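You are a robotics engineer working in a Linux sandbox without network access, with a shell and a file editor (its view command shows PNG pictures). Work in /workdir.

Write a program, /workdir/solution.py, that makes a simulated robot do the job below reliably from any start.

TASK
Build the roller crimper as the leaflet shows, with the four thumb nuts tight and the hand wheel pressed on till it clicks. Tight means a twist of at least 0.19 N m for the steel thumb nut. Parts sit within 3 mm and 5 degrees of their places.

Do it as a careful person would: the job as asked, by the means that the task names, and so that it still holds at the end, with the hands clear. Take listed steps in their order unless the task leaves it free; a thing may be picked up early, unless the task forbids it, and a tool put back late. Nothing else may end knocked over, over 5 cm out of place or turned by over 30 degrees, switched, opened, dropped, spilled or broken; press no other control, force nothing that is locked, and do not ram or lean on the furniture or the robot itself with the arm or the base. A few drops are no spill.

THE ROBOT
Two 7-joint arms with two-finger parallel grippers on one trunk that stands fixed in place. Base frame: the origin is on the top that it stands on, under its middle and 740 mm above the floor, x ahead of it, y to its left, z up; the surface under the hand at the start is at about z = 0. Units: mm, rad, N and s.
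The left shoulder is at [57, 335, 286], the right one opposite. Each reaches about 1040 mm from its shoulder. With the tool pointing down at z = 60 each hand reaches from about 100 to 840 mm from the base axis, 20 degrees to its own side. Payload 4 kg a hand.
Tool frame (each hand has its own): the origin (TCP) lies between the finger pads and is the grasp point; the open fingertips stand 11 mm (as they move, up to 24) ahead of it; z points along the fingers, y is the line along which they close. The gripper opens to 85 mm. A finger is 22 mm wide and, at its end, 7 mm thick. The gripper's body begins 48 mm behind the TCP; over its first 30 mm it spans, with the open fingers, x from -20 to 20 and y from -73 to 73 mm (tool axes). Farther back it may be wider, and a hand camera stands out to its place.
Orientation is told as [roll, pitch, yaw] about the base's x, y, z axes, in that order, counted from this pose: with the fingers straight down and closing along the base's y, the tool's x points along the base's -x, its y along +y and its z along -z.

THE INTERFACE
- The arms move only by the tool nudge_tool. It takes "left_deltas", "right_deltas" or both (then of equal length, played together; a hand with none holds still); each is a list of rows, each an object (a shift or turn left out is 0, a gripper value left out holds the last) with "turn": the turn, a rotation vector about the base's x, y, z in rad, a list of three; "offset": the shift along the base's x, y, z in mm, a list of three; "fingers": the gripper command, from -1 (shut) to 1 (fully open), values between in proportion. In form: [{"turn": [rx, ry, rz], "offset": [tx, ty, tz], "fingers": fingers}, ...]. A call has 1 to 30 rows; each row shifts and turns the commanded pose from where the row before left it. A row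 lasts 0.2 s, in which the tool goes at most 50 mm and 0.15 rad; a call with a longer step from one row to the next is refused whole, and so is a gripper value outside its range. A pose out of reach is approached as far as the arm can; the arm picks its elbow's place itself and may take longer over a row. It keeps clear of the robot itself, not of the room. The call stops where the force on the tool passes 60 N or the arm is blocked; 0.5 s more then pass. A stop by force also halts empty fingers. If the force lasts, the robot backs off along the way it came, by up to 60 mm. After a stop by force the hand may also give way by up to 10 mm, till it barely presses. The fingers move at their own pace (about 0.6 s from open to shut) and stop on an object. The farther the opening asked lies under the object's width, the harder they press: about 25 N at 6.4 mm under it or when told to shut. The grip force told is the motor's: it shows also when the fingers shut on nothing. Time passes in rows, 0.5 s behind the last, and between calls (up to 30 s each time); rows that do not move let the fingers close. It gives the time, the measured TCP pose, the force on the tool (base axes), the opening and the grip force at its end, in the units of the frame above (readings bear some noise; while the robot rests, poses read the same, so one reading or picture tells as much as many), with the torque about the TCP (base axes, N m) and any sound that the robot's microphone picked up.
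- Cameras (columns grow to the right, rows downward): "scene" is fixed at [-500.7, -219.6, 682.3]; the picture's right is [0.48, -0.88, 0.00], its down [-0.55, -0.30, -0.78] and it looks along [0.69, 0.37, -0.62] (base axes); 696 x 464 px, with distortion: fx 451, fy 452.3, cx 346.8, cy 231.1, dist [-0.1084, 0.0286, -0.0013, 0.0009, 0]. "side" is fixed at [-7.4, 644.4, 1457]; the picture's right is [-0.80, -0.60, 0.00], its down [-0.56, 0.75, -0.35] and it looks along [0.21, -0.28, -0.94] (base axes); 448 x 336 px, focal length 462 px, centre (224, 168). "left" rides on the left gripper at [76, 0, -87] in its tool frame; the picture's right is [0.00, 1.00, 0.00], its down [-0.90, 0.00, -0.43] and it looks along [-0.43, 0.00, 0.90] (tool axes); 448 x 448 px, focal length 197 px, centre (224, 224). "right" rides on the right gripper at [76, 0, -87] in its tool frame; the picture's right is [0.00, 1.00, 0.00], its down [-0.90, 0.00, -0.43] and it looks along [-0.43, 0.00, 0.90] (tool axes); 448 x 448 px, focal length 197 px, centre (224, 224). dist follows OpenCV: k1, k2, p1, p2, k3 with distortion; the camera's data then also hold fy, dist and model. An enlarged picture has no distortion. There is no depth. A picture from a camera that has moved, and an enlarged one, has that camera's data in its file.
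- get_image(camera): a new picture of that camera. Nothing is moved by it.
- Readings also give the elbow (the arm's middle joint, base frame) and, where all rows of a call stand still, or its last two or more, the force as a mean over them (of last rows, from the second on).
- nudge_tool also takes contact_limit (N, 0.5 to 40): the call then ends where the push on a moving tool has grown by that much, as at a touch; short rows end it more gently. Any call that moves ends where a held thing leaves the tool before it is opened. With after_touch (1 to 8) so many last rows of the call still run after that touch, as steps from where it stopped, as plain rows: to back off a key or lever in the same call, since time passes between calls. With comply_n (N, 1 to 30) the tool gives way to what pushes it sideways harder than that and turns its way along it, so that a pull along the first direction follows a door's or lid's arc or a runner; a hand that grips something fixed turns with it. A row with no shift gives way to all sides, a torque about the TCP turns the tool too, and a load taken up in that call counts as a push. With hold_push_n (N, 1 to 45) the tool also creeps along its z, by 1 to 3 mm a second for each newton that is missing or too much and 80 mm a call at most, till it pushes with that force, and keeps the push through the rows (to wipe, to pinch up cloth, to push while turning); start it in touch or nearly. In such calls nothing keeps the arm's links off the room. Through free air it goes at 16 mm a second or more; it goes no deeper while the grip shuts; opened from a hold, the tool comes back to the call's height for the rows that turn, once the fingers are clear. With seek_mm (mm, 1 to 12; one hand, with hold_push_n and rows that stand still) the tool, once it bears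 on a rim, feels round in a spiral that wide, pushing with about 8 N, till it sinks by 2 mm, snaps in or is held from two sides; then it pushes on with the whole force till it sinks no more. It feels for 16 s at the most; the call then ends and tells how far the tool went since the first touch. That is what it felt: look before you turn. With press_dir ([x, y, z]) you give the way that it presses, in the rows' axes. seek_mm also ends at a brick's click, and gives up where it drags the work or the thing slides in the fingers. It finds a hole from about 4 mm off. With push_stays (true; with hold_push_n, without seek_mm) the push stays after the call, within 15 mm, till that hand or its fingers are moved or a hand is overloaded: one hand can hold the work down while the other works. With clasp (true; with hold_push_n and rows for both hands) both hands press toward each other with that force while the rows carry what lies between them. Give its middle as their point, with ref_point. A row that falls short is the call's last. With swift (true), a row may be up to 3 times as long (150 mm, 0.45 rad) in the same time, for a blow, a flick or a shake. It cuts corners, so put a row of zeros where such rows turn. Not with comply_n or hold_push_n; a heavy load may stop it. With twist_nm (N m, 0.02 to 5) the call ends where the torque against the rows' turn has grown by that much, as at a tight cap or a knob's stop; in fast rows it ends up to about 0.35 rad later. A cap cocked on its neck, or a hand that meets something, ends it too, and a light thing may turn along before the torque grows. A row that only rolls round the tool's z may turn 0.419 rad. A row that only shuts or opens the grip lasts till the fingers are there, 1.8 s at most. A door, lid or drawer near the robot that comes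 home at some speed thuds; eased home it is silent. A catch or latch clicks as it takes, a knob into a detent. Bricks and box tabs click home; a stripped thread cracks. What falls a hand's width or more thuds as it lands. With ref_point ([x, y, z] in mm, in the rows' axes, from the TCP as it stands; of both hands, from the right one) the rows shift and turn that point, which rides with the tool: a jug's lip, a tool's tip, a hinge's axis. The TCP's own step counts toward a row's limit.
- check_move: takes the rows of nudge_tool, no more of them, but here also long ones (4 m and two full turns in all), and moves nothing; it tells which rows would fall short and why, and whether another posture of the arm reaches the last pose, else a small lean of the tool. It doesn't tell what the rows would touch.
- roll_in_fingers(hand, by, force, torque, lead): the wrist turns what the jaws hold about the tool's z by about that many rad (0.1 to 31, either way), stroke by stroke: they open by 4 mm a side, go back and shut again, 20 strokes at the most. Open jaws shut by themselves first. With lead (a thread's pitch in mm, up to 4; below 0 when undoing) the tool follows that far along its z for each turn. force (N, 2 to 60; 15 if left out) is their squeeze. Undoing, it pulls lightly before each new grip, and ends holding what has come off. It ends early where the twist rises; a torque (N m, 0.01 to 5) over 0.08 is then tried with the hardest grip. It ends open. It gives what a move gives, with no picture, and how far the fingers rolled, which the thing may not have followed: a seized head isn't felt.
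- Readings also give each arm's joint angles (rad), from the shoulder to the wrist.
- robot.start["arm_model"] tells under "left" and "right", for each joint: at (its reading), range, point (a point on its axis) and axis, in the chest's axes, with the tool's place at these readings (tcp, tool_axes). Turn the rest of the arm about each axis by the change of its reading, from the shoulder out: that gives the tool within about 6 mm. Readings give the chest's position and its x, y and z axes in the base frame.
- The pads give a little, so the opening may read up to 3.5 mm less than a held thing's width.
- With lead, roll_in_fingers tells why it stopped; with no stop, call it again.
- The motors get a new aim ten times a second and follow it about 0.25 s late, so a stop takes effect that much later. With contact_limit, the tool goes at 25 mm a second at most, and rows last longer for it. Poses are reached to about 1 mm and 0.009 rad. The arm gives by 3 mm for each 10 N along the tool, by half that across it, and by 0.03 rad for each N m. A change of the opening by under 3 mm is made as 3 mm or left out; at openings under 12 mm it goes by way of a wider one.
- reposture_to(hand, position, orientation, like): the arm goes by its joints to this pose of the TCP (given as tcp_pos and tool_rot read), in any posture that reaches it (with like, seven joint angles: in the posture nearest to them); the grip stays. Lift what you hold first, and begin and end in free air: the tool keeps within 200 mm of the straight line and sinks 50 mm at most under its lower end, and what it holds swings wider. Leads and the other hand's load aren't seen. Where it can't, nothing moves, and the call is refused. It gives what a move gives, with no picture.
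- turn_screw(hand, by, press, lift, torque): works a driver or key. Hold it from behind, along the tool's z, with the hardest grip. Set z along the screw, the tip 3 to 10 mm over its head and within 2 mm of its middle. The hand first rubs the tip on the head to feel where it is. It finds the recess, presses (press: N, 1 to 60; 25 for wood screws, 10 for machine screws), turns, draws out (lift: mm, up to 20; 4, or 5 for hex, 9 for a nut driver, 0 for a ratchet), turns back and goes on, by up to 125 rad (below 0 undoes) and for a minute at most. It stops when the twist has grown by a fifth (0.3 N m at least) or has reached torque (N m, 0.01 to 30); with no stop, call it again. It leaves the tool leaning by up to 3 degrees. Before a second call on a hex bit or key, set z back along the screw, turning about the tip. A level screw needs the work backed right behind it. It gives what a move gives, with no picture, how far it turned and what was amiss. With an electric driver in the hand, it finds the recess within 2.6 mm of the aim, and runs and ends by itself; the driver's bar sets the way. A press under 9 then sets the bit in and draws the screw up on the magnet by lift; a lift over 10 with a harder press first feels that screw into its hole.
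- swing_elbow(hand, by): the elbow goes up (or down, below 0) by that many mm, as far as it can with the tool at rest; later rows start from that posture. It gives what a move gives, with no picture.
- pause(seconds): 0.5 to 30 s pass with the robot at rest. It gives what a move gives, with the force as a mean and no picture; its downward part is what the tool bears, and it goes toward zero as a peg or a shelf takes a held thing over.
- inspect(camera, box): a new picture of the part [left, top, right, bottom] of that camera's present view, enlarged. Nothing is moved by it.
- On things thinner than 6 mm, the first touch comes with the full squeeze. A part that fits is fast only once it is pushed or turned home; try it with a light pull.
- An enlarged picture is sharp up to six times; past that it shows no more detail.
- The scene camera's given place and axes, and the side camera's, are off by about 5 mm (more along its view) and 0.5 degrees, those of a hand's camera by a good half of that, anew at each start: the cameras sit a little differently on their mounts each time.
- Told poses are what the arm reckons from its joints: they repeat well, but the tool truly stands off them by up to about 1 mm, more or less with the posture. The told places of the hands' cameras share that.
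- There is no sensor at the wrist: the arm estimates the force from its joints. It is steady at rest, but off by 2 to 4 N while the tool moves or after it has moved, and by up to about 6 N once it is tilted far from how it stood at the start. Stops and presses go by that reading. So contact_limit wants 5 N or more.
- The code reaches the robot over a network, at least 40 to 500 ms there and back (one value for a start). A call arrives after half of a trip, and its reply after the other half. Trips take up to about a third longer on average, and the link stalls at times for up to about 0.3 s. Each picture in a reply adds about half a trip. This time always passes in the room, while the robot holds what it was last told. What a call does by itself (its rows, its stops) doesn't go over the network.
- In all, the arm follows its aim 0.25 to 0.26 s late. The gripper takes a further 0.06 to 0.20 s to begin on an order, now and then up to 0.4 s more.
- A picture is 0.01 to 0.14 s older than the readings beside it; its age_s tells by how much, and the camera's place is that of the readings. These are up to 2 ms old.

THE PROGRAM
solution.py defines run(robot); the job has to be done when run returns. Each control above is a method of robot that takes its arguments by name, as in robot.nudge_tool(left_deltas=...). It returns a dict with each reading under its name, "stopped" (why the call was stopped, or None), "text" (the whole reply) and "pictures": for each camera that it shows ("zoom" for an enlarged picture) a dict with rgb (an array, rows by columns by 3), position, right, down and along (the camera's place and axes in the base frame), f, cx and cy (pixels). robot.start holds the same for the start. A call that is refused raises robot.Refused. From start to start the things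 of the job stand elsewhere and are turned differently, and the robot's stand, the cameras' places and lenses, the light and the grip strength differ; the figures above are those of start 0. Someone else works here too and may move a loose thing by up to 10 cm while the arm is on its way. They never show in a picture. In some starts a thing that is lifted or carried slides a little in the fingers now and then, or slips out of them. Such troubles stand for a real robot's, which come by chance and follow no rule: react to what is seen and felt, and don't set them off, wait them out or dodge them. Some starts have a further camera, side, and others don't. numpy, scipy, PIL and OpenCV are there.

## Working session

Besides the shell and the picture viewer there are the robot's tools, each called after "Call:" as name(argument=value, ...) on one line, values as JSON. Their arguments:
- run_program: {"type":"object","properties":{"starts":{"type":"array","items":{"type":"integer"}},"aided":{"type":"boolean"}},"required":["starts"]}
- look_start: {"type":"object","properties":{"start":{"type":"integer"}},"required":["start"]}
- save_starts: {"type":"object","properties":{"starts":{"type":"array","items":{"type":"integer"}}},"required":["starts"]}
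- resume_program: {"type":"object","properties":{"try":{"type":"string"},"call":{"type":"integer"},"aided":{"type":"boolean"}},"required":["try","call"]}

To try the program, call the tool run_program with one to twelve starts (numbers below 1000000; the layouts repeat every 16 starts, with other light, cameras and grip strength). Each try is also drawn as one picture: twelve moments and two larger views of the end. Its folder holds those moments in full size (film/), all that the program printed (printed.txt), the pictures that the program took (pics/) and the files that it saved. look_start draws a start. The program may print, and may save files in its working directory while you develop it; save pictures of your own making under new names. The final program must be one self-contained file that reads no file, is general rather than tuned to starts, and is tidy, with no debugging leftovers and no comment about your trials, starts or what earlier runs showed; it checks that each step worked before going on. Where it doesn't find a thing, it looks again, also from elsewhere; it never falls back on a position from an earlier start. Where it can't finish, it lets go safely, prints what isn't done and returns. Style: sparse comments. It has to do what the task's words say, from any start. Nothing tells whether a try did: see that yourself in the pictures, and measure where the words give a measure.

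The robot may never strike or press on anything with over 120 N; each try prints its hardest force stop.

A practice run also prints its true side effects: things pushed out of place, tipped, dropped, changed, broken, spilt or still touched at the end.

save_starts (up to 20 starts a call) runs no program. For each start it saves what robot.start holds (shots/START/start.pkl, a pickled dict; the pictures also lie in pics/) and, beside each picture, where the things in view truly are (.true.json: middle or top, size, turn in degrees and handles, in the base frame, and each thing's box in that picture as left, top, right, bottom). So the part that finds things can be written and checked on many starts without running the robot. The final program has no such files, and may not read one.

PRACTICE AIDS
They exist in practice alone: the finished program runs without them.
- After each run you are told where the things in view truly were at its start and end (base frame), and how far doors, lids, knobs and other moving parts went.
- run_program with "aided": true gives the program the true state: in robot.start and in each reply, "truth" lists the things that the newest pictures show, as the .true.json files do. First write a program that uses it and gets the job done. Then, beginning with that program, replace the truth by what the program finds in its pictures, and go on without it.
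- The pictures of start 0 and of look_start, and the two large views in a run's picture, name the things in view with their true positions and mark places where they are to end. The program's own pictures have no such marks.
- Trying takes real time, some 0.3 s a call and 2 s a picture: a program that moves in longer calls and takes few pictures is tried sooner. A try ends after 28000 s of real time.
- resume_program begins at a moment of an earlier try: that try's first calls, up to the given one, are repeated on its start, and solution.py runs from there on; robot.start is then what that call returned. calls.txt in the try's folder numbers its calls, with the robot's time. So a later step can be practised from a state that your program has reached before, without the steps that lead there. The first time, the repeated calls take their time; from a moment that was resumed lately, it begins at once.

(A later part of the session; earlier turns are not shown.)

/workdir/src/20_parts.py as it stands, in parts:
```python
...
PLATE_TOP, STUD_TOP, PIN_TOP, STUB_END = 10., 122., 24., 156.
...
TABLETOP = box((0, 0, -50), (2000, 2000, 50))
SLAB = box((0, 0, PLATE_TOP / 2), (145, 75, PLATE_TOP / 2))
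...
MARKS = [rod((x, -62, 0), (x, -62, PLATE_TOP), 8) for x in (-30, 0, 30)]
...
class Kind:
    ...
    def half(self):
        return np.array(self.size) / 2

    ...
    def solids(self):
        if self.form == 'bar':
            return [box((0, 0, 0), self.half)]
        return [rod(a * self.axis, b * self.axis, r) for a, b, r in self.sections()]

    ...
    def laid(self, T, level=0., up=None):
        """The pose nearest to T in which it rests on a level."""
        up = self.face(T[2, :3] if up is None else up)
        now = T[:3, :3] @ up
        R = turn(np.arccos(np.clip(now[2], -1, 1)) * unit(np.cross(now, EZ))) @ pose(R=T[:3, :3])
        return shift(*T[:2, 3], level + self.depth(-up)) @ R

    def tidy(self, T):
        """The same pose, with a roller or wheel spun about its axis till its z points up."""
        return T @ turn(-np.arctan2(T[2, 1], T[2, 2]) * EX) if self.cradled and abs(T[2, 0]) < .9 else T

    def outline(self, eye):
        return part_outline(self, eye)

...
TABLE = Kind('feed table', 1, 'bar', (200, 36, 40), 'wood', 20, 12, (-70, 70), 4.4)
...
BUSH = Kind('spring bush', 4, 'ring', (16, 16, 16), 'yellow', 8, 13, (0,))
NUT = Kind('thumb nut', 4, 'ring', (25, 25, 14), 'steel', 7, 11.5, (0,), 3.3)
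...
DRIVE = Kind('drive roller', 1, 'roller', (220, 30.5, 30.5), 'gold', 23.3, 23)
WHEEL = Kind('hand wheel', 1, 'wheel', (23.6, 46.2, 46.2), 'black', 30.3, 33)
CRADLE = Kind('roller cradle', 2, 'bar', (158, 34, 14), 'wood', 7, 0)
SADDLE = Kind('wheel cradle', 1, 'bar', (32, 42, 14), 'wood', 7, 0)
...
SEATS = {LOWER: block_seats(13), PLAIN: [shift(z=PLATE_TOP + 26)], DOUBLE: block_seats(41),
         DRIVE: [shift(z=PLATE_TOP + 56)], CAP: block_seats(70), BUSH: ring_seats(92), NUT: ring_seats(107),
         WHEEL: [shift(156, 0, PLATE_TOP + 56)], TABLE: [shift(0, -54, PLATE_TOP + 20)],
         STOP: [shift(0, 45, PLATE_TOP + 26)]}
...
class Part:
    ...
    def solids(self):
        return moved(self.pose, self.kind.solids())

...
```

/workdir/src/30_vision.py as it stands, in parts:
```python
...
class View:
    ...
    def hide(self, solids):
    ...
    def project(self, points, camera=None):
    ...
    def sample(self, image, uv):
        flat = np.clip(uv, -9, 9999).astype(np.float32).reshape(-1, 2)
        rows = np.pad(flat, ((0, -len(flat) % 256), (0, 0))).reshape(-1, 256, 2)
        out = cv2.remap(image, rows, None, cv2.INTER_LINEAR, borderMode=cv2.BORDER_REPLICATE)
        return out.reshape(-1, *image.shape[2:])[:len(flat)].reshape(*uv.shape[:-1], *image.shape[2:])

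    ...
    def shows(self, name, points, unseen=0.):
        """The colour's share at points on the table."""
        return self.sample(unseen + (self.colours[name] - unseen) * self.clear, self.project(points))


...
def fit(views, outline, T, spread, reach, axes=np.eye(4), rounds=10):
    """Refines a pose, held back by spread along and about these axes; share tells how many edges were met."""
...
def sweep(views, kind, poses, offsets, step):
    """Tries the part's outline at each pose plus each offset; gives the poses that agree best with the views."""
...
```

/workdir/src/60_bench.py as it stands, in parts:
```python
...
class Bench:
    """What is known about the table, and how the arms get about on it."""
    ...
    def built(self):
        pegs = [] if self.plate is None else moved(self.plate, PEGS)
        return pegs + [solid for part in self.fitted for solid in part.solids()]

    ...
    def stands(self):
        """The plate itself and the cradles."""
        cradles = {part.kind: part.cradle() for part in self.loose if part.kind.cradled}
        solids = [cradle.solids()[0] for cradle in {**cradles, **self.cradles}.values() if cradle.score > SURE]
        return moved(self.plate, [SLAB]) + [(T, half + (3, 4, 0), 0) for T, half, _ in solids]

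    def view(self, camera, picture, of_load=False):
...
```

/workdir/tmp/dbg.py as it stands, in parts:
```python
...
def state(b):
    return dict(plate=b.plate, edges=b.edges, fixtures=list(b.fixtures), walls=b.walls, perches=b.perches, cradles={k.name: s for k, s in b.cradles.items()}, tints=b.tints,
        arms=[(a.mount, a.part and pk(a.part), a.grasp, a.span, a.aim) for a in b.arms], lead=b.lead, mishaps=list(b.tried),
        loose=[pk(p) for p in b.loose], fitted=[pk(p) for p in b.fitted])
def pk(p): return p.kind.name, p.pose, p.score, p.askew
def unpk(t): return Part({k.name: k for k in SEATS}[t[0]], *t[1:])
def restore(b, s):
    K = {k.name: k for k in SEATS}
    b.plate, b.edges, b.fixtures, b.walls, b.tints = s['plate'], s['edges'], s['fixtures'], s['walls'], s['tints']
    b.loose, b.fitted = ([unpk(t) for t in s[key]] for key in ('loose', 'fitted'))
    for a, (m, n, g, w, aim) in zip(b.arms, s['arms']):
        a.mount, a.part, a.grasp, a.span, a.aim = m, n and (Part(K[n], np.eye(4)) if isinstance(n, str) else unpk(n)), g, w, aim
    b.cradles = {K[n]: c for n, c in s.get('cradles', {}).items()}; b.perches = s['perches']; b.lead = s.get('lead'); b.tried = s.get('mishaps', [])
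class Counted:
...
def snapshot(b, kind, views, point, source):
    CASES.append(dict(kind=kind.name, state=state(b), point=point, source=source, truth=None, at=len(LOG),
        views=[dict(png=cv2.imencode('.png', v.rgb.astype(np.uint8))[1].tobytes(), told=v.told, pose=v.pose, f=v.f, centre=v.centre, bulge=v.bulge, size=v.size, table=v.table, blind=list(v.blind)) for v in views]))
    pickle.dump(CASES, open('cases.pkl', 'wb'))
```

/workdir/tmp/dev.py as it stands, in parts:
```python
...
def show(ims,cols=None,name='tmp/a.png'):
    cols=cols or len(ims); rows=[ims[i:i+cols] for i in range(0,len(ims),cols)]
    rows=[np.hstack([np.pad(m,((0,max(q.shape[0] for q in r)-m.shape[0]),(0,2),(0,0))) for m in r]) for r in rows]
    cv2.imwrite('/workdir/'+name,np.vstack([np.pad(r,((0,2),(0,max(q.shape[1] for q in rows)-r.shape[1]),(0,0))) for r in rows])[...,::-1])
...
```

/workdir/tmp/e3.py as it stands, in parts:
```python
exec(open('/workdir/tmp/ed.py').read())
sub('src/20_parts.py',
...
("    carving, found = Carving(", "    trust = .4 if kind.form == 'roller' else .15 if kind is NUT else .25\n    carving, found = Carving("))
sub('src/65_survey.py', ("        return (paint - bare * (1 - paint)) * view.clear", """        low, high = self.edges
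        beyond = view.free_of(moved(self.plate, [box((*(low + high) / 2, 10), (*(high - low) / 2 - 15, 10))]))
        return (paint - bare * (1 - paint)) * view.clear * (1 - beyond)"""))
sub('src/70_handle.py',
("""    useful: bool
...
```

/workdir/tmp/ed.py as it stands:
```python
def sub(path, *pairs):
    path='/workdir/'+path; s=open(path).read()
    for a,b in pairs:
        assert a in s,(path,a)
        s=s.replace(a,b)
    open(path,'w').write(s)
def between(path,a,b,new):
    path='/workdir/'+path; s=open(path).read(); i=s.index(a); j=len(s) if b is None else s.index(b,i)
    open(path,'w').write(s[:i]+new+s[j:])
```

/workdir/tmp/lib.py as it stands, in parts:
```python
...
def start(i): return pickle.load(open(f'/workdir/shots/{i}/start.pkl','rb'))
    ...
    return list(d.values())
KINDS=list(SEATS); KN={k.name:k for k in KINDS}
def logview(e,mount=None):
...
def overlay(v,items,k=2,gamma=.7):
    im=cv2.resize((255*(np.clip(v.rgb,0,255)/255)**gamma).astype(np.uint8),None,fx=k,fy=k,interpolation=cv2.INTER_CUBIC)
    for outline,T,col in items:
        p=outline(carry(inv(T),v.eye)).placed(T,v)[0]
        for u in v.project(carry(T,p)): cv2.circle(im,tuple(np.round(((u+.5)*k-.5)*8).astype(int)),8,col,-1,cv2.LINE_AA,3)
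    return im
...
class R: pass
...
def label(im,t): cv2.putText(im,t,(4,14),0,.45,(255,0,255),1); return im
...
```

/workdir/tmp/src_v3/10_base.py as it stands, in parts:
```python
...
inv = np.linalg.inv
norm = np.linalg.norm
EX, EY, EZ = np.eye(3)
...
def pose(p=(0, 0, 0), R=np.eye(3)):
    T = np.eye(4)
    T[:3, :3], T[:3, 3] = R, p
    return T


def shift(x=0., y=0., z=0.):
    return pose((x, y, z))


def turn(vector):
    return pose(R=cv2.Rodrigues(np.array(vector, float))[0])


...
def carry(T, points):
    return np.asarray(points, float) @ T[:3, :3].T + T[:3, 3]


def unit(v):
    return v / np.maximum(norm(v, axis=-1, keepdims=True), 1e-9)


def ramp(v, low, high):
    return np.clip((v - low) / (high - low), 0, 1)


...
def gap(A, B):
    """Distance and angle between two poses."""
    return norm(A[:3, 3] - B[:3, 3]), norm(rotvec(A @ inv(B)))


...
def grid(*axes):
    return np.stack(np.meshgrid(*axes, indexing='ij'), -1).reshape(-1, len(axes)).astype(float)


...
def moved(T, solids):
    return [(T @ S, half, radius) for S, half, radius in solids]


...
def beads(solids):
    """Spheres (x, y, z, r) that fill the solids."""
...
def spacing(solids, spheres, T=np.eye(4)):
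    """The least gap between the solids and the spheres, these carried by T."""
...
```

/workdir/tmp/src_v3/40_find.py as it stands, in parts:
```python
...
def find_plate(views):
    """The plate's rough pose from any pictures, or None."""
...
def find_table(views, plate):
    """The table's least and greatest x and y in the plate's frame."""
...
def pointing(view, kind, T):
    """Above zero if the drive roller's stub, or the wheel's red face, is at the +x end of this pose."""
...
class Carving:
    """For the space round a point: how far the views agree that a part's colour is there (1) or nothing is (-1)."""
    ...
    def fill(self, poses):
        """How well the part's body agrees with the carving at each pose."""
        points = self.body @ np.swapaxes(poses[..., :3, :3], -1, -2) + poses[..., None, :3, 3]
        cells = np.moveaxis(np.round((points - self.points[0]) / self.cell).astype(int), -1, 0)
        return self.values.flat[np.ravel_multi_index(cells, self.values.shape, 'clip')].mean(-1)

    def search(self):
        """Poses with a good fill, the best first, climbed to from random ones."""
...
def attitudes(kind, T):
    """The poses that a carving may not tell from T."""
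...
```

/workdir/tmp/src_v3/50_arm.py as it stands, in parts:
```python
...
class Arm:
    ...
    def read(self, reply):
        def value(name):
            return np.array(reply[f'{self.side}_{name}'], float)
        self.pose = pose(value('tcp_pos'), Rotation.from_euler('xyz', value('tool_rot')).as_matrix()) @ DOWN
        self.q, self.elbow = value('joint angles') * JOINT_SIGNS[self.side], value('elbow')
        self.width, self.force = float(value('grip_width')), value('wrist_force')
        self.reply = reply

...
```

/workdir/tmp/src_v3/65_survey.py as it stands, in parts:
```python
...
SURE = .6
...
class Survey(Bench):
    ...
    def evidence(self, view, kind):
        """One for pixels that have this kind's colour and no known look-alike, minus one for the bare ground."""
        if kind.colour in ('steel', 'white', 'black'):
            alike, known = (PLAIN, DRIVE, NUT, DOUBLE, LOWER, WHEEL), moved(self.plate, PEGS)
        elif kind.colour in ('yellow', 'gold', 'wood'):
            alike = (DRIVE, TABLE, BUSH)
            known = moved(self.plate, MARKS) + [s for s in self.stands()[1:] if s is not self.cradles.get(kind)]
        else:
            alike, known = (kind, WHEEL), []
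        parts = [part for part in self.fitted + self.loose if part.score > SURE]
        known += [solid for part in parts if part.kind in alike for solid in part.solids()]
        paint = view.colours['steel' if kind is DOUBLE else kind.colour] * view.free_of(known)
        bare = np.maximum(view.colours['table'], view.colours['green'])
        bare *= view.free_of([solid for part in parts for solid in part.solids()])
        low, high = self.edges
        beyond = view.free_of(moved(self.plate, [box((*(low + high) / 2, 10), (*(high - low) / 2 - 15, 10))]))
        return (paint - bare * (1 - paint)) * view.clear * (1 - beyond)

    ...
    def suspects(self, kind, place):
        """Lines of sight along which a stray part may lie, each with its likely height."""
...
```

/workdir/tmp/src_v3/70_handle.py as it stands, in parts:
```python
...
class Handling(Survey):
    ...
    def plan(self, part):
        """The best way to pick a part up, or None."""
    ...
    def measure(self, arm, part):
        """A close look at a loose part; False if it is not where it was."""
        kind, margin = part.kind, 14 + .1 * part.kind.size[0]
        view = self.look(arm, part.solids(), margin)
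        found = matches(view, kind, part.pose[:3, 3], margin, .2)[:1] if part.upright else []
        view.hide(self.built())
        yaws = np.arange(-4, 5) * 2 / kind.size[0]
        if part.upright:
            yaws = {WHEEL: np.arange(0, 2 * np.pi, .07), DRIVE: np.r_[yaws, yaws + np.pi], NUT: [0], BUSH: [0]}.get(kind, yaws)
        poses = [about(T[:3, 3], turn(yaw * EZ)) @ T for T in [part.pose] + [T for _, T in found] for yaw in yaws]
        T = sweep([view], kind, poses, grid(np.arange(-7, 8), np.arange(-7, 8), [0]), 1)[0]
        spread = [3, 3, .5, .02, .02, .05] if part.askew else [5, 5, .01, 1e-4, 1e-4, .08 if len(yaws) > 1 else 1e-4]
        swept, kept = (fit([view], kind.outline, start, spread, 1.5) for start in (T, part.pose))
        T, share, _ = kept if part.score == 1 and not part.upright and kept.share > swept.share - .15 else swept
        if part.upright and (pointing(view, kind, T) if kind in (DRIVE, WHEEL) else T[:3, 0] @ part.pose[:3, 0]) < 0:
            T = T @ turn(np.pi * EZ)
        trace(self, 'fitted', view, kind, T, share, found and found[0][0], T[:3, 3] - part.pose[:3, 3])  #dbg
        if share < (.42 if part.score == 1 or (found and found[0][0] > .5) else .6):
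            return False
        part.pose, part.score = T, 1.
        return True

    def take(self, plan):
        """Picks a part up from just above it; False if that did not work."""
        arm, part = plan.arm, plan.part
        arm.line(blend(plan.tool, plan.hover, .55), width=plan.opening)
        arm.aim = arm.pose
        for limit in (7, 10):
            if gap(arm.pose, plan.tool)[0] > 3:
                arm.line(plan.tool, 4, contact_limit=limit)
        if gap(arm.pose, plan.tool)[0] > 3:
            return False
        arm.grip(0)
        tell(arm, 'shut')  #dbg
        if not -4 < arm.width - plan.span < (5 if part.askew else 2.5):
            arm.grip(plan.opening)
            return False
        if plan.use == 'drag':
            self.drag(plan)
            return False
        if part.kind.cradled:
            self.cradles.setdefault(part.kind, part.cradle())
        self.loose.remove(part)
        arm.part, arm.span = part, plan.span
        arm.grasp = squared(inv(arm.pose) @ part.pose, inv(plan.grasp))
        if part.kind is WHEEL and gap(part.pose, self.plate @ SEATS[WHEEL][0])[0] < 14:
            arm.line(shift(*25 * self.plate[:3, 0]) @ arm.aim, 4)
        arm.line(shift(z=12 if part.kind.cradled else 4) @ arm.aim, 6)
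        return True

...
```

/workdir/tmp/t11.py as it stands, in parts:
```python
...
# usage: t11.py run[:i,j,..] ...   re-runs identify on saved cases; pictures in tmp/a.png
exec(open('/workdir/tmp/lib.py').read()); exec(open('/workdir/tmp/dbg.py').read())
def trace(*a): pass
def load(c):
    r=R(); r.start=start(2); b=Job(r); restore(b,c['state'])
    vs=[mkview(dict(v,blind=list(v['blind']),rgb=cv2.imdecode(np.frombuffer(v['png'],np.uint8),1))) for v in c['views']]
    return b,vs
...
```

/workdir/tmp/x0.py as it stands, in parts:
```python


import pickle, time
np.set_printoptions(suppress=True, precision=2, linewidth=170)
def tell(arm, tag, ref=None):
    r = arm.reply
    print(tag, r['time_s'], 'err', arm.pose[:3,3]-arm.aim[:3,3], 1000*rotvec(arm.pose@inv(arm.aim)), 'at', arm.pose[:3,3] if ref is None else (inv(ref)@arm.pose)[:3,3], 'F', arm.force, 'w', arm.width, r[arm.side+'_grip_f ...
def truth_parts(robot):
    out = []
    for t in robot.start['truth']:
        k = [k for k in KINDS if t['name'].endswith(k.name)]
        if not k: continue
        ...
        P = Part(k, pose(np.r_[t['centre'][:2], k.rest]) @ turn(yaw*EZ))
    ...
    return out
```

```bash
cd /workdir && python3 - <<'E'
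exec(open('/workdir/tmp/ed.py').read())
sub('tmp/dbg.py',
("cradles={k.name: s for k, s in b.cradles.items()}","cradles={k.name: pk(s) for k, s in b.cradles.items()}"),
("def unpk(t): return Part({k.name: k for k in SEATS}[t[0]], *t[1:])","def unpk(t): return Part({k.name: k for k in [*SEATS, CRADLE, SADDLE]}[t[0]], *t[1:])"),
("b.cradles = {K[n]: c for n, c in s.get('cradles', {}).items()}","b.cradles = {K[n]: unpk(c) if isinstance(c[0], str) else Part(SADDLE if 'wheel' in n else CRADLE, CRADLE.laid(c[0], 0, EZ)) for n, c in s.get('cradles', {}).items()}"))
sub('tmp/lib.py',("KN={k.name:k for k in KINDS}","KN={k.name:k for k in [*KINDS,CRADLE,SADDLE]}"))
sub('src/65_survey.py',
("""            alike = (DRIVE, TABLE, BUSH)
            known = moved(self.plate, MARKS) + [s for s in self.stands()[1:] if s is not self.cradles.get(kind)]
""","""            alike = (DRIVE, TABLE, BUSH)
            known = moved(self.plate, MARKS) + ([] if kind is DRIVE else self.stands()[1:])
"""))
E
cat > tmp/t13.py <<'E'
# shares of the neighbours at their stored poses
exec(open('/workdir/tmp/t11.py').read().split("if __name__")[0])
ims=[]; W=int(os.environ.get('W',335))
for a in sys.argv[1:]:
    r,_,sel=a.partition(':'); C=pickle.load(open(f'/workdir/runs/{r}/cases.pkl','rb'))
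    for i in map(int,sel.split(',')):
        c=C[i]; b,vs=load(c); k=KN[c['kind']]; items=[]; out=[]
        for v in vs: v.hide(b.built())
        for p in b.loose+list(b.cradles.values()):
            if norm(p.pose[:3,3]-c['point'])<260:
                f=fit(vs,p.kind.outline,p.pose,[2,2,.01,1e-4,1e-4,.02],2)
                out.append(f'{p.kind.name[:8]} {p.score:.1f} sh {f.share:.2f} w {f.weight:.0f} d {gap(f.pose,p.pose)[0]:.1f}')
                items.append((p.kind.outline,f.pose,(0,255,0) if f.share>.5 else (255,0,0)))
        print(r,i,k.name,' | '.join(out))
        ims+=[label(overlay(v,items,W/v.size[0],.85),f'{r[-2:]}:{i}') for v in vs[1:]]
show(ims,1340//W)
E
python3 tmp/t13.py 034_start1:0,2 034_start10:5 034_start11:1,4 034_start5:1,4 034_start2:4
```

```text
034_start1 0 plain roller drive ro 0.9 sh 0.62 w 734 d 1.3 | feed tab 0.7 sh 0.55 w 654 d 0.7 | roller c 1.0 sh 0.44 w 542 d 1.5
034_start1 2 drive roller depth st 1.0 sh 0.88 w 534 d 1.5 | feed tab 0.7 sh 0.40 w 678 d 1.0 | roller c 1.0 sh 0.58 w 368 d 0.9 | roller c 1.0 sh 0.32 w 578 d 1.9
034_start10 5 drive roller depth st 0.9 sh 0.98 w 656 d 0.8 | feed tab 0.9 sh 0.89 w 565 d 0.3 | roller c 1.0 sh 0.35 w 607 d 2.5 | roller c 1.0 sh 0.30 w 586 d 0.9
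034_start11 1 plain roller spring b 1.0 sh 0.98 w 170 d 1.2 | spring b 1.0 sh 0.42 w 255 d 1.9 | drive ro 0.7 sh 0.37 w 722 d 0.8 | roller c 1.0 sh 0.77 w 563 d 1.5
034_start11 4 drive roller feed tab 0.9 sh 0.58 w 478 d 2.9 | roller c 1.0 sh 0.61 w 545 d 1.2 | roller c 1.0 sh 0.37 w 552 d 2.3
034_start5 1 plain roller spring b 1.0 sh 0.36 w 170 d 0.6 | drive ro 0.8 sh 0.67 w 617 d 1.1 | feed tab 0.7 sh 0.92 w 625 d 1.9 | roller c 1.0 sh 0.62 w 537 d 2.5
034_start5 4 drive roller depth st 1.0 sh 0.50 w 706 d 2.6 | feed tab 0.7 sh 0.53 w 582 d 3.3 | roller c 1.0 sh 0.78 w 607 d 2.2 | roller c 1.0 sh 0.68 w 586 d 3.5
034_start2 4 drive roller depth st 0.9 sh 1.00 w 584 d 3.5 | feed tab 0.8 sh 0.93 w 683 d 3.0 | roller c 1.0 sh 0.38 w 623 d 0.2 | roller c 1.0 sh 0.51 w 586 d 0.9
```

View /workdir/tmp/a.png

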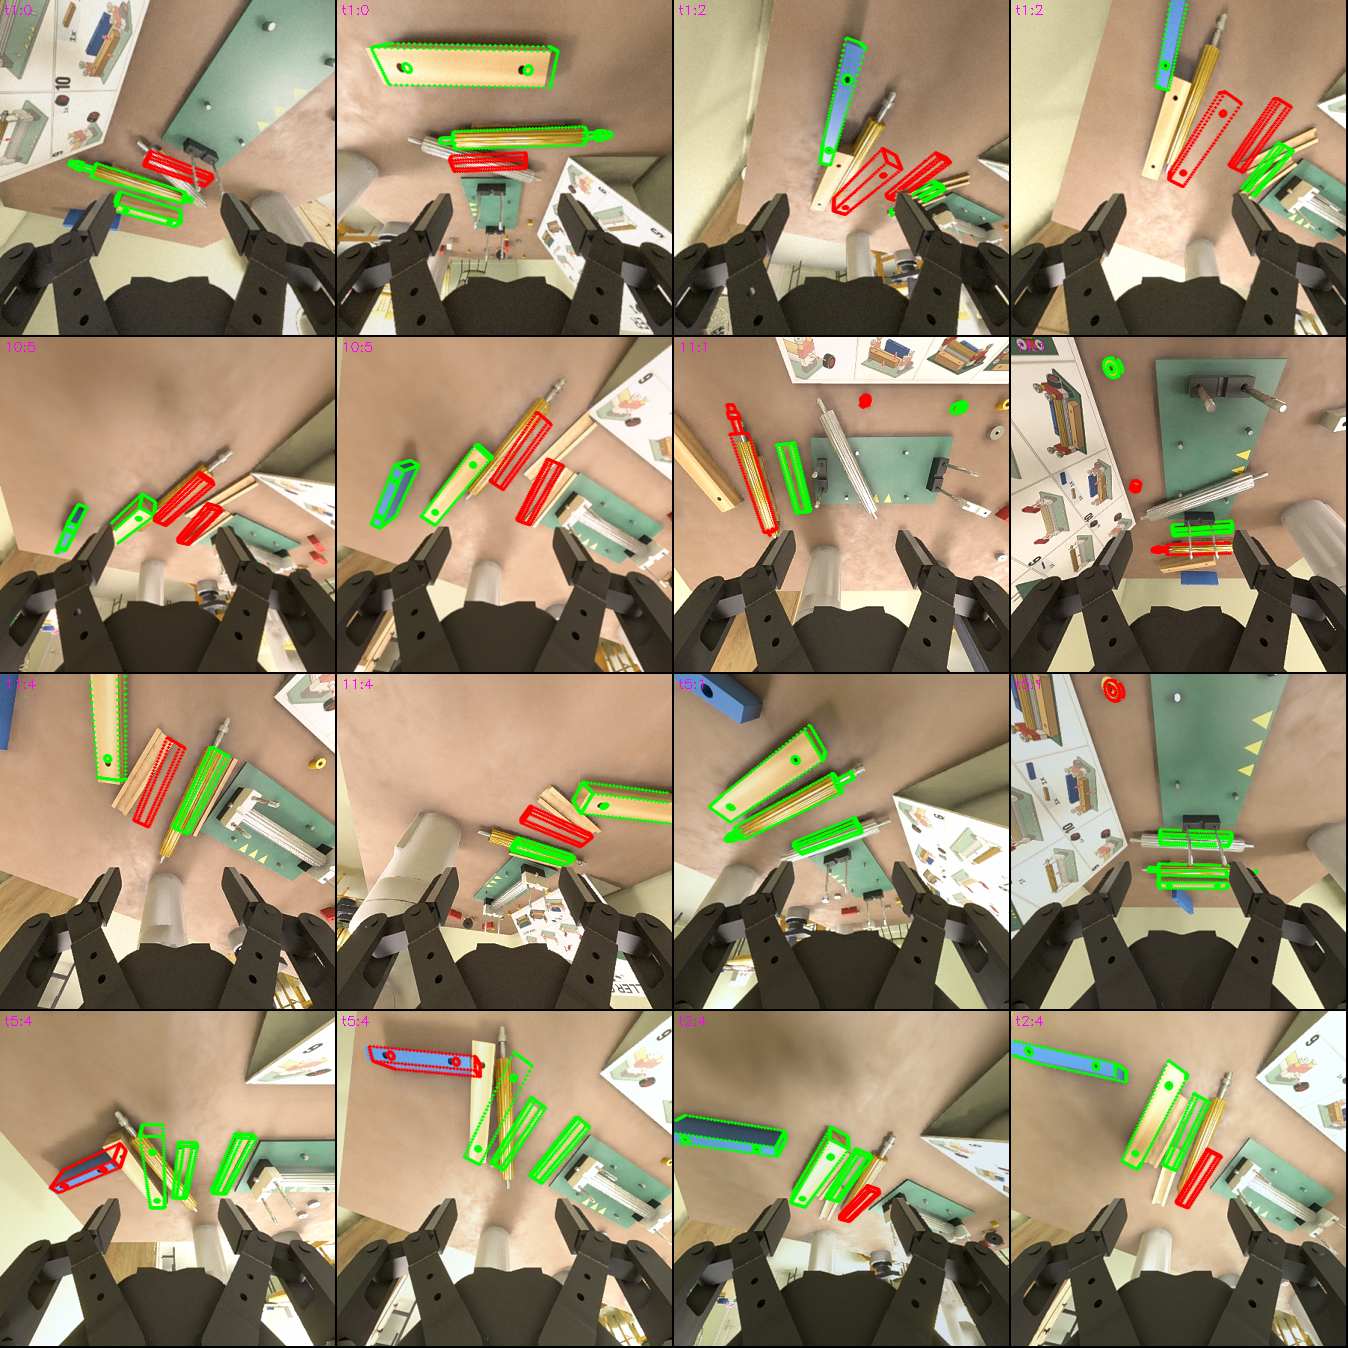

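```bash
cd /workdir && python3 - <<'E'
exec(open('/workdir/tmp/ed.py').read())
between('src/40_find.py','def locate(',None,'''def shafts(views, kind, T):
    """How much steel the views show where a roller at this pose has its two shafts."""
    ends = [carry(T, side * grid(np.arange(115, 134, 3), (-2, 2), (-2, 2))) for side in (1, -1)]
    return np.mean([np.sort([view.shows('steel', end, .3).mean() for view in views])[-2:] for end in ends])


def locate(views, evidence, kind, point, ground, source, former=None):
    """The part of this kind that the views show near a point; ground is what it may lie on.

    A part that looks the same either way up is taken to have tipped away from the point source.
    In doubt, one that had a former pose is taken to be there still.
    """
    def judged(T, askew):
        spread = [3, 3, 3, .2, .2, .2] if askew else [3, 3, .15, 1e-4, 1e-4, .1]
        T = fit(views, kind.outline, T, spread, 1.2 if kind.form == 'roller' else 2.5).pose
        fits = [fit([view], kind.outline, T, [.5] * 3 + [.003] * 3, .5, rounds=2) for view in views]
        enough = .7 * sum(kind.outline(carry(inv(T), view.eye)).weight for view in views)
        share = .3 + sum((f.share - .3) * f.weight for f in fits) / max(sum(f.weight for f in fits), enough)
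        colour = (carving.fill(T) + shafts(views, kind, T)) / 2 if kind.form == 'roller' else carving.fill(T)
        loose = ramp(spacing(ground, beads(moved(T, kind.solids()))), 5, 25)
        part = Part(kind, kind.tidy(T), (1 - trust) * share + trust * colour - .15 * loose - .05 * askew, askew)
        part.info = share, carving.fill(T), colour  #dbg
        return part

    def merit(part):
        away = unit((part.pose[:3, 3] - source) * [1, 1, 0])
        return part.score + .02 * part.pose[2, 2] + .01 * part.pose[:3, 2] @ away

    trust = .5 if kind.form == 'roller' else .15 if kind is NUT else .25
    carving, found = Carving(views, evidence, kind, point, ground), []
    step = np.interp(kind.size[0], (16, 70), (1.2, 1.8))
    across = step * np.arange(-3, 4)
    along = np.arange(-24, 25, 8) if kind.size[0] > 100 else [0]
    levels = (0, PLATE_TOP, kind.rest - kind.half[2]) if kind.cradled else (0, PLATE_TOP)
    for rough in carving.search()[:4]:
        if kind.form == 'roller':
            rough = max((rough @ shift(x) for x in along), key=lambda T: shafts(views, kind, T) + carving.fill(T))
        poses = attitudes(kind, rough)
        flats = [flat for T in poses for flat in (kind.laid(T, level) for level in levels)
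                 if gap(flat, T)[0] < 12 and gap(flat, T)[1] < (.35 if kind.form == 'bar' else .13)]
        found += [judged(T, True) for T in sweep(views, kind, poses, grid(across, across, across - step), step)[:6]]
        if flats:
            found += [judged(T, False) for T in sweep(views, kind, flats, grid(across, across, [0]), step)[:10]]
    best = max(found, key=merit)
    best = max([best] + [judged(kind.laid(best.pose, level), False) for level in levels], key=merit)
    best = max((judged(best.pose @ turn(np.pi * v), best.askew) for v in (0 * EX, EX, EY, EZ)), key=merit)
    still = former and judged(former.pose, former.askew)
    return still if still and still.score > best.score - .08 else best
''')
E
W=335 python3 tmp/t11.py 034_start1:0,2 034_start10:5 034_start11:1,4 034_start5:1,4 034_start2:4 2>&1 | cut -c1-200
```

```text
034_start1 0 plain ro 0.75 [0.7  0.72 0.83] [356.2 362.3  23.1] [-0. -0.  1.]    6s
034_start1 2 drive ro 0.43 [0.48 0.67 0.38] [369.6 591.8  15.2] [-0. -0.  1.]    7s
034_start10 5 drive ro 0.59 [0.62 0.41 0.56] [394.8 458.   14.1] [0. 0. 1.]    7s
034_start11 1 plain ro 0.71 [0.65 0.71 0.78] [332.5 258.8  23.3] [0. 0. 1.]    7s
034_start11 4 drive ro 0.74 [0.67 0.84 0.81] [265.3 396.5  14.7] [-0.  0.  1.]    10s
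034_start5 1 plain ro 0.77 [0.76 0.69 0.81] [378.9 329.   22.9] [0. 0. 1.]    7s
034_start5 4 drive ro 0.49 [0.53 0.37 0.45] [364.6 465.1  15.4] [-0. -0.  1.]    8s
034_start2 4 drive ro 0.64 [0.67 0.52 0.61] [358.3 374.8  15.2] [0. 0. 1.]    11s
```

```bash
cd /workdir && python3 - <<'E'
exec(open('/workdir/tmp/ed.py').read())
between('src/65_survey.py',"        snapshot(self, kind","    def suspects(",'''        snapshot(self, kind, views, point, source)  #dbg
        return self.sort_out(kind, views, point, source)

    def identify(self, kind, views, point, source, former=None):
        evidence = [self.evidence(view, kind) for view in views]
        for view in views:
            view.hide(self.built())
        ground = [TABLETOP, *moved(self.plate, [SLAB])] + [solid for part in self.fitted for solid in part.solids()]
        part = locate(views, evidence, kind, point, ground, source, former)
        if kind in (WHEEL, DRIVE) and sum(pointing(view, kind, part.pose) for view in views) < 0:
            part.pose = part.pose @ turn(np.pi * EZ)
        for view in views:  #dbg
            trace(self, 'examine', view, kind, part.pose, kind.name, part.score, part.info, part.pose[:3, 3], part.pose[2, :3], 'askew' * part.askew)  #dbg
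        return part

    def review(self, things, views, point):
        """Finds anew those of these things that lie near a point, where a falling part may have pushed them."""
        near = [thing for thing in things if thing.kind.size[0] > 100 and norm(thing.pose[:3, 3] - point) < 200
                and sum(view.sample(view.clear, view.project(thing.pose[None, :3, 3]))[0] for view in views) > 1.5]
        for thing in near:
            thing.score = .5
        for thing in near:
            found = self.identify(thing.kind, views, thing.pose[:3, 3], point, thing)
            if found.score > .5:
                thing.pose, thing.askew, thing.score = found.pose, found.askew, .9

    def sort_out(self, kind, views, point, source):
        """The stray part that the views show; after a long one's fall its neighbours are looked over as well."""
        if kind.size[0] > 100:
            self.review([part for part in self.loose if part.kind is not kind], views, point)
        part = self.identify(kind, views, point, source)
        if kind.size[0] > 100 and part.score > .4:
            for view in views:
                view.hide(part.solids())
            self.review(self.cradles.values(), views, point)
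        return part

''')
E
cat > tmp/t14.py <<'E'
exec(open('/workdir/tmp/t11.py').read().split("if __name__")[0])
ims=[]; W=int(os.environ.get('W',335))
def trace(b,tag,v,kind,T,*info):
    if v is vs[0]: out.append('%s %.2f %s'%(info[0][:8],info[1],np.round(info[2],2)))
for a in sys.argv[1:]:
    r,_,sel=a.partition(':'); C=pickle.load(open(f'/workdir/runs/{r}/cases.pkl','rb'))
    for i in map(int,sel.split(',')):
        c=C[i]; b,vs=load(c); k=KN[c['kind']]; out=[]; t=time.time(); ws=load(c)[1]
        p=b.sort_out(k,vs,c['point'],c['source'])
        items=[(k.outline,p.pose,(0,255,0))]+[(q.kind.outline,q.pose,(0,255,255) if q.score>SURE else (255,0,0)) for q in b.loose+list(b.cradles.values()) if q.kind.size[0]>100 and q.kind is not k]
        print(r,i,' | '.join(out),'%.0fs'%(time.time()-t),flush=True)
        ims+=[label(overlay(v,items,W/v.size[0],.85),f'{r[-2:]}:{i}') for v in ws[1:]]
show(ims,1340//W)
E
python3 tmp/t14.py 034_start1:0,2 034_start10:5 034_start11:1,4 034_start5:1,4 034_start2:4
```

```text
034_start1 0 drive ro 0.72 [0.64 0.86 0.84] | feed tab 0.90 [0.92 0.85 0.85] | plain ro 0.75 [0.7  0.73 0.84] 31s
034_start1 2 depth st 0.86 [0.9  0.73 0.73] | feed tab 0.66 [0.62 0.77 0.77] | drive ro 0.55 [0.58 0.31 0.51] | roller c 0.46 [ 0.7  -0.05 -0.05] 52s
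034_start10 5 feed tab 0.84 [0.89 0.69 0.69] | drive ro 0.59 [0.61 0.43 0.57] | roller c 0.72 [0.75 0.6  0.6 ] | roller c 0.63 [0.73 0.32 0.32] 47s
034_start11 1 plain ro 0.71 [0.65 0.71 0.78] | roller c 0.77 [0.79 0.72 0.72] 20s
034_start11 4 drive ro 0.74 [0.67 0.84 0.81] | roller c 0.78 [0.86 0.53 0.53] 25s
034_start5 1 drive ro 0.65 [0.67 0.68 0.66] | feed tab 0.86 [0.93 0.64 0.64] | plain ro 0.76 [0.75 0.69 0.81] 28s
034_start5 4 depth st 0.84 [0.87 0.74 0.74] | feed tab 0.86 [0.89 0.78 0.78] | drive ro 0.65 [0.72 0.61 0.69] | roller c 0.65 [0.8 0.2 0.2] | roller c 0.59 [0.79 0.   0.  ] 65s
034_start2 4 feed tab 0.89 [0.94 0.75 0.75] | drive ro 0.64 [0.67 0.52 0.61] | roller c 0.53 [0.55 0.49 0.49] | roller c 0.39 [0.48 0.12 0.12] 48s
```

View /workdir/tmp/a.png

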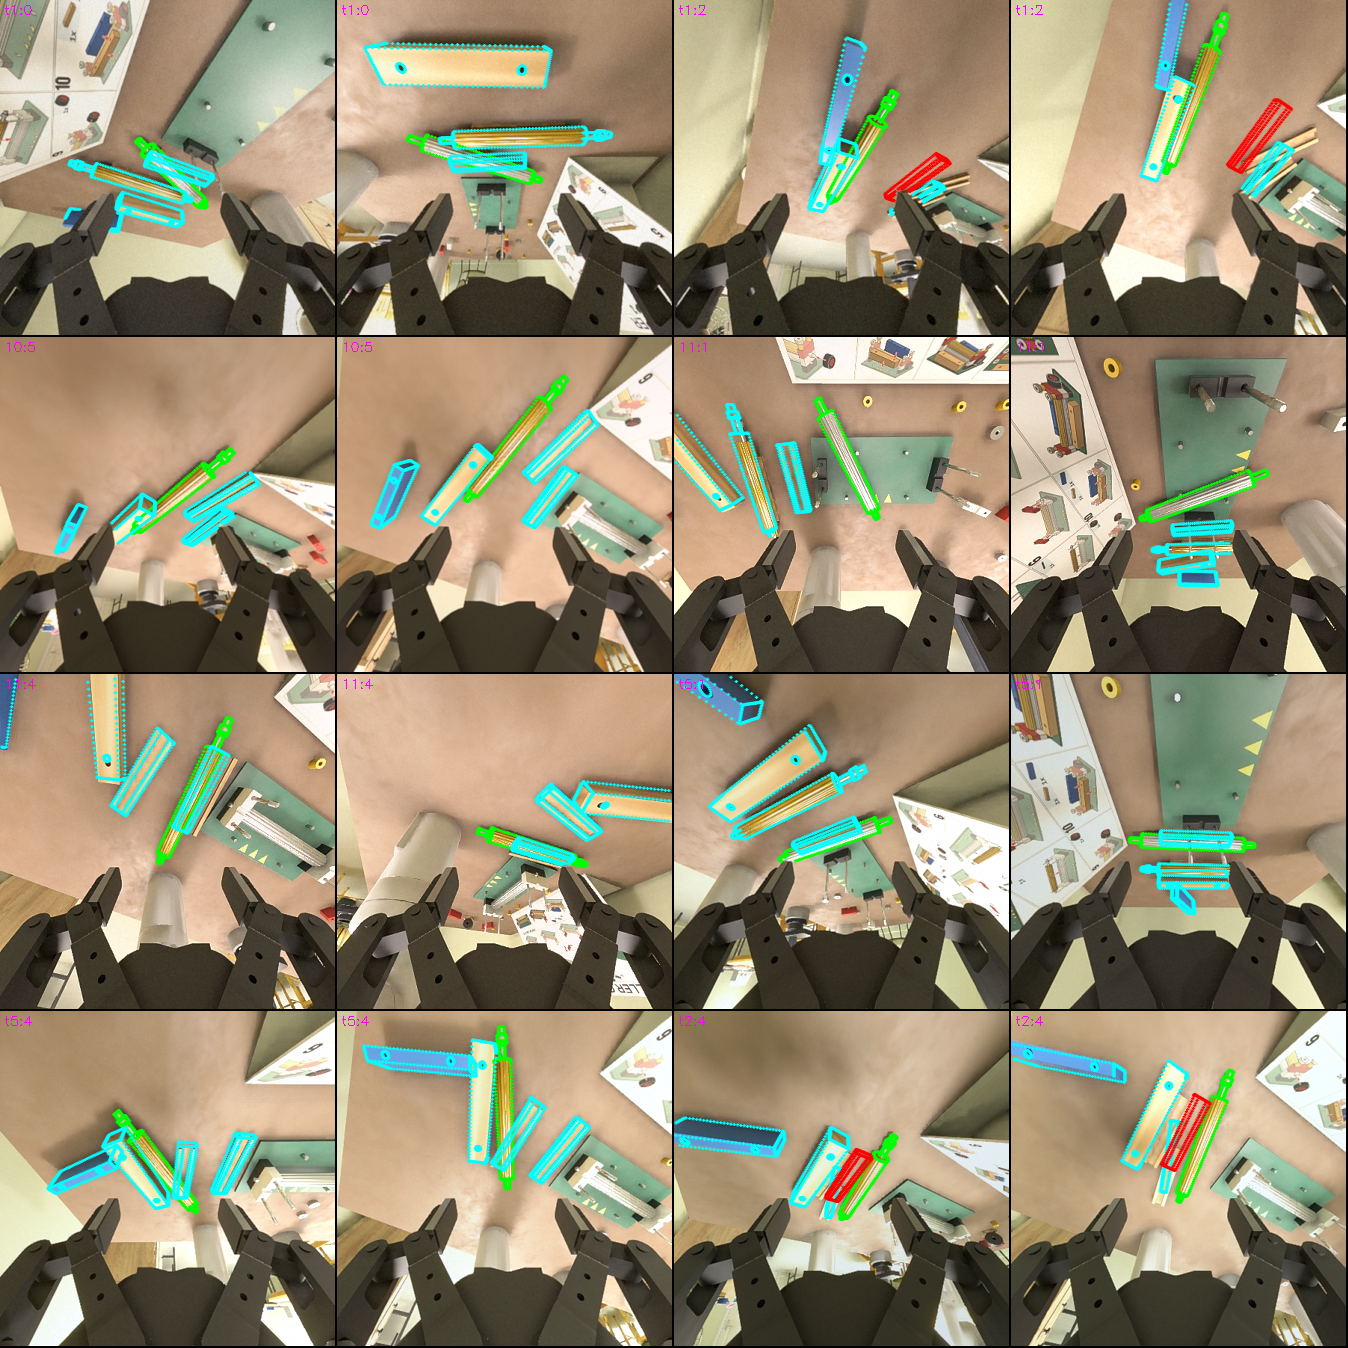

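```bash
cd /workdir && python3 - <<'E'
exec(open('/workdir/tmp/ed.py').read())
sub('src/65_survey.py',
("""norm(thing.pose[:3, 3] - point) < 200
                and sum(view.sample(view.clear, view.project(thing.pose[None, :3, 3]))[0] for view in views) > 1.5]""","norm(thing.pose[:3, 3] - point) < 200]"))
E
python3 - <<'E'
import pickle,glob,numpy as np
np.set_printoptions(suppress=True,precision=0)
for f in sorted(glob.glob('runs/0[23][4-9]_*/states.pkl')):
    S=pickle.load(open(f,'rb'))
    if not S: continue
    s=S[min(S)]; print(f[5:-11], s['plate'][:2,3], np.degrees(np.arctan2(s['plate'][1,0],s['plate'][0,0])).round(), s['edges'].ravel())
E
python3 - <<'E'
import json,glob
f=sorted(glob.glob('/workdir/shots/2/pics/*.true.json'))[0]
d=json.load(open(f)); print(d.keys())
for t in d['things']:
    if 'table' in t['name'] or 'cradle' in t['name'] or 'leaf' in t['name']: print(t)
E
```

```text
025_start0 [366. 128.] -135.0 [-630. -430.  620.  390.]
025_start1 [369. 150.] -90.0 [-660. -420.  630.  390.]
025_start10 [368. 150.] -90.0 [-630. -420.  630.  390.]
025_start11 [318. 200.] -90.0 [-630. -430.  620.  380.]
025_start12 [367. 150.] -90.0 [-620. -430.  630.  390.]
025_start13 [319. 200.] -90.0 [-640. -420.  620.  390.]
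025_start14 [369. 149.] -90.0 [-630. -430.  620.  380.]
025_start3 [269. 149.] -90.0 [-620. -420.  630.  390.]
025_start4 [367. 149.] -90.0 [-640. -430.  630.  390.]
025_start6 [366. 128.] -135.0 [-640. -430.  630.  390.]
025_start7 [319. 200.] -90.0 [-660. -440.  640.  390.]
025_start9 [368. 150.] -90.0 [-580. -420.  630.  390.]
026_start1 [369. 150.] -90.0 [-660. -420.  630.  390.]
026_start2 [367. 150.] -90.0 [-670. -450.  630.  390.]
026_start4 [367. 149.] -90.0 [-640. -430.  630.  390.]
026_start5 [368. 150.] -90.0 [-690. -420.  630.  400.]
026_start7 [319. 200.] -90.0 [-660. -440.  640.  390.]
026_start9 [368. 150.] -90.0 [-580. -420.  630.  390.]
028_start0 [366. 128.] -135.0 [-630. -430.  620.  390.]
028_start15 [368. 150.] -90.0 [-620. -440.  630.  380.]
028_start3 [269. 149.] -90.0 [-620. -420.  630.  390.]
028_start6 [366. 128.] -135.0 [-640. -430.  630.  390.]
028_start7 [319. 200.] -90.0 [-660. -440.  630.  390.]
028_start8 [219. -99.] -90.0 [-630. -440.  630.  400.]
029_start0 [366. 128.] -135.0 [-630. -430.  620.  390.]
029_start15 [368. 150.] -90.0 [-620. -440.  630.  380.]
029_start3 [269. 149.] -90.0 [-620. -420.  630.  390.]
029_start7 [319. 200.] -90.0 [-660. -440.  630.  390.]
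029_start8 [219. -99.] -90.0 [-630. -440.  630.  400.]
034_start1 [368. 150.] -90.0 [-660. -420.  630.  390.]
034_start10 [367. 150.] -90.0 [-630. -420.  630.  390.]
034_start11 [317. 200.] -90.0 [-630. -430.  620.  380.]
034_start2 [367. 149.] -90.0 [-670. -450.  630.  390.]
034_start4 [367. 149.] -90.0 [-640. -430.  630.  390.]
034_start5 [368. 150.] -90.0 [-690. -420.  630.  400.]
dict_keys(['time_s', 'things'])
{'name': 'feed table', 'centre': [366.0, 491.0, 20.0], 'size': [200.0, 36.0, 40.0], 'yaw': -1.0, 'tilt': 0, 'foot_top_z': [0.0, 40.0], 'box': [390, 58, 448, 203]}
```

```bash
cd /workdir && cat > tmp/t15.py <<'E'
exec(open('/workdir/tmp/lib.py').read())
def ft(views, plate, k):
    steps = np.arange(-1000, 1001, 10)
    points = carry(plate, grid(steps, steps, [0]))
    brown = sum(view.shows('table', points) for view in views).reshape(len(steps), -1)
    seen = sum(view.sample(view.clear, view.project(points)) for view in views).reshape(len(steps), -1)
    edges = []
    for on, known, across in ((brown, seen, np.abs(steps) < 300), (brown.T, seen.T, np.abs(steps) < 550)):
        off = steps[(on[:, across].sum(1) < k * known[:, across].sum(1)) & ((known[:, across]>0).mean(1) > .2)]
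        edges.append([max(off[off < -300], default=-700), min(off[off > 300], default=700)])
    return np.array(edges, float).T
for i in range(36):
    r=R(); r.start=start(i); b=Bench(r)
    vs=[b.view(c,p) for c,p in r.start['pictures'].items()]
    P=find_plate(vs)
    if P is None: print(i,None); continue
    print(i,len(vs),find_table(vs,P).ravel(),*[ft(vs,P,k).ravel() for k in (.3,.45)])
E
python3 tmp/t15.py | sed 's/\.//g; s/  */ /g'
```

```text
0 4 [-630 -430 620 390] [-630 -430 620 380] [-630 -420 610 310]
1 4 [-660 -420 630 390] [-660 -420 630 380] [-640 -420 620 310]
2 4 [-670 -450 630 390] [-670 -420 620 380] [-670 -420 620 310]
3 4 [-620 -420 630 390] [-620 -420 630 390] [-620 -420 630 390]
4 4 [-640 -430 630 390] [-630 -430 620 380] [-310 -430 620 310]
5 4 [-690 -420 630 400] [-680 -420 630 370] [-310 -420 620 310]
6 4 [-640 -430 630 390] [-640 -430 630 370] [-630 -420 630 310]
7 4 [-660 -440 630 390] [-630 -440 630 380] [-630 -430 620 310]
8 4 [-630 -440 630 400] [-630 -430 630 390] [-620 -430 630 380]
9 4 [-580 -420 630 390] [-580 -420 630 390] [-320 -420 630 370]
10 4 [-630 -420 630 390] [-630 -420 620 390] [-630 -420 620 350]
11 4 [-630 -430 620 380] [-630 -430 620 380] [-630 -430 620 310]
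12 4 [-620 -430 630 390] [-620 -430 630 380] [-620 -430 630 330]
13 4 [-640 -420 620 390] [-630 -420 620 380] [-620 -420 620 310]
14 4 [-630 -430 620 380] [-630 -430 620 380] [-370 -430 620 310]
15 4 [-620 -440 630 380] [-620 -440 620 380] [-620 -440 620 310]
16 4 [-630 -440 630 390] [-630 -430 630 320] [-620 -430 630 310]
17 4 [-660 -420 630 390] [-620 -430 630 380] [-620 -420 630 310]
18 4 [-640 -420 630 390] [-640 -420 630 390] [-620 -420 630 380]
19 4 [-630 -430 630 390] [-630 -430 630 390] [-630 -430 630 310]
20 4 [-630 -420 630 390] [-630 -420 630 390] [-630 -420 620 310]
21 4 [-620 -430 640 400] [-620 -420 640 380] [-620 -420 630 370]
22 4 [-630 -430 640 380] [-630 -430 640 380] [-600 -430 640 310]
23 4 [-640 -440 630 380] [-640 -440 630 380] [-640 -430 620 320]
24 4 [-620 -440 630 400] [-620 -430 630 400] [-310 -420 630 330]
25 4 [-620 -420 630 390] [-620 -420 630 380] [-320 -420 630 380]
26 4 [-620 -420 630 380] [-620 -420 630 380] [-620 -420 630 380]
27 4 [-620 -430 630 380] [-620 -430 630 380] [-620 -430 620 310]
28 4 [-630 -420 630 380] [-630 -420 620 310] [-370 -420 620 310]
29 4 [-620 -440 630 390] [-620 -430 630 390] [-440 -430 620 310]
30 4 [-630 -430 620 380] [-630 -430 620 380] [-630 -430 620 370]
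31 4 [-620 -430 630 380] [-620 -430 630 310] [-310 -430 630 310]
32 4 [-650 -520 620 390] [-640 -430 620 390] [-310 -430 620 380]
33 4 [-630 -420 620 380] [-630 -420 620 380] [-630 -420 620 310]
34 4 [-630 -420 630 380] [-630 -420 620 380] [-630 -420 620 310]
35 4 [-620 -430 630 390] [-620 -420 620 380] [-620 -420 620 310]
```

```bash
cd /workdir && python3 - <<'E'
exec(open('/workdir/tmp/ed.py').read())
sub('src/70_handle.py',
("""        T, share, _ = kept if part.score == 1 and not part.upright and kept.share > swept.share - .15 else swept
""","""        vague = not part.upright or kind.form == 'roller'
        T, share, _ = kept if part.score == 1 and vague and kept.share > swept.share - .15 else swept
"""),
("< (5 if part.askew else 2.5):","< (7 if plan.use == 'drag' else 5 if part.askew else 2.5):"))
E
(W=110 python3 tmp/t11.py 034_start2:6,8,9,10,11,12,14,15 034_start5:3,7,9,11,12 2>&1 | cut -c1-120) & (sleep 1; W=110 python3 tmp/t11.py 034_start1:13 034_start10:4,6,8,16 034_start11:2,3,11,13,14 2>&1 | cut -c1-120); wait
```

```text
034_start2 6 drive ro 0.65 [0.61 0.58 0.68] [358.6 373.3  14.9] [0. 0. 1.]    9s
034_start2 8 drive ro 0.25 [0.23 0.32 0.27] [ 28.6 794.7  15.3] [-0. -0.  1.]    11s
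034_start2 9 drive ro 0.27 [0.24 0.09 0.3 ] [ 335.1 -479.3   15.2] [ 0. -0.  1.]    9s
034_start2 10 drive ro 0.42 [0.43 0.39 0.42] [400.2 790.7  15.3] [-0. -0.  1.]    6s
034_start2 11 drive ro 0.33 [0.3  0.45 0.36] [ 23.3 787.2  15.3] [ 0. -0.  1.]    10s
034_start2 12 drive ro 0.68 [0.72 0.56 0.64] [357.8 374.6  15. ] [0. 0. 1.]    9s
034_start2 14 drive ro 0.41 [0.32 0.46 0.5 ] [595.9 786.7  15.3] [0. 0. 1.]    9s
034_start2 15 drive ro 0.61 [0.57 0.51 0.66] [358.7 372.7  14.9] [ 0. -0.  1.]    10s
034_start5 3 drive ro 0.55 [0.65 0.37 0.56] [364.  466.   22.8] [-0.08 -0.    1.  ] askew   8s
034_start5 7 drive ro 0.52 [0.6  0.28 0.43] [362.6 467.6  15.4] [-0. -0.  1.]    8s
034_start5 9 drive ro 0.45 [0.55 0.2  0.35] [380.8 473.4  15.4] [-0. -0.  1.]    9s
034_start5 11 drive ro 0.32 [0.27 0.14 0.37] [ 53.5 809.6  15.3] [-0. -0.  1.]    5s
034_start5 12 drive ro 0.34 [0.3  0.11 0.38] [207.4 807.7 110.1] [-1.  0.  0.]    8s
034_start1 13 drive ro 0.39 [0.4  0.03 0.38] [181.3 794.4  15.4] [0. 0. 1.]    5s
034_start10 4 drive ro 0.55 [0.57 0.4  0.52] [395.2 458.8  14.3] [ 0. -0.  1.]    10s
034_start10 6 drive ro 0.52 [0.54 0.35 0.51] [395.4 458.6  14.4] [0. 0. 1.]    11s
034_start10 8 drive ro 0.63 [0.63 0.5  0.63] [395.2 458.7  14.4] [-0.  0.  1.]    11s
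034_start10 16 drive ro 0.61 [0.63 0.55 0.59] [395.3 459.5  14.6] [0. 0. 1.]    13s
034_start11 2 drive ro 0.74 [0.66 0.81 0.82] [266.3 395.5  15. ] [0. 0. 1.]    9s
034_start11 3 drive ro 0.73 [0.7  0.82 0.76] [265.3 396.9  14.8] [-0. -0.  1.]    14s
034_start11 11 drive ro 0.79 [0.69 0.91 0.89] [266.3 395.4  14.8] [ 0. -0.  1.]    13s
034_start11 13 drive ro 0.77 [0.69 0.84 0.85] [266.2 395.6  15. ] [-0.  0.  1.]    13s
034_start11 14 drive ro 0.68 [0.63 0.83 0.73] [292.4 435.8  14.8] [-0. -0.  1.]    12s
```

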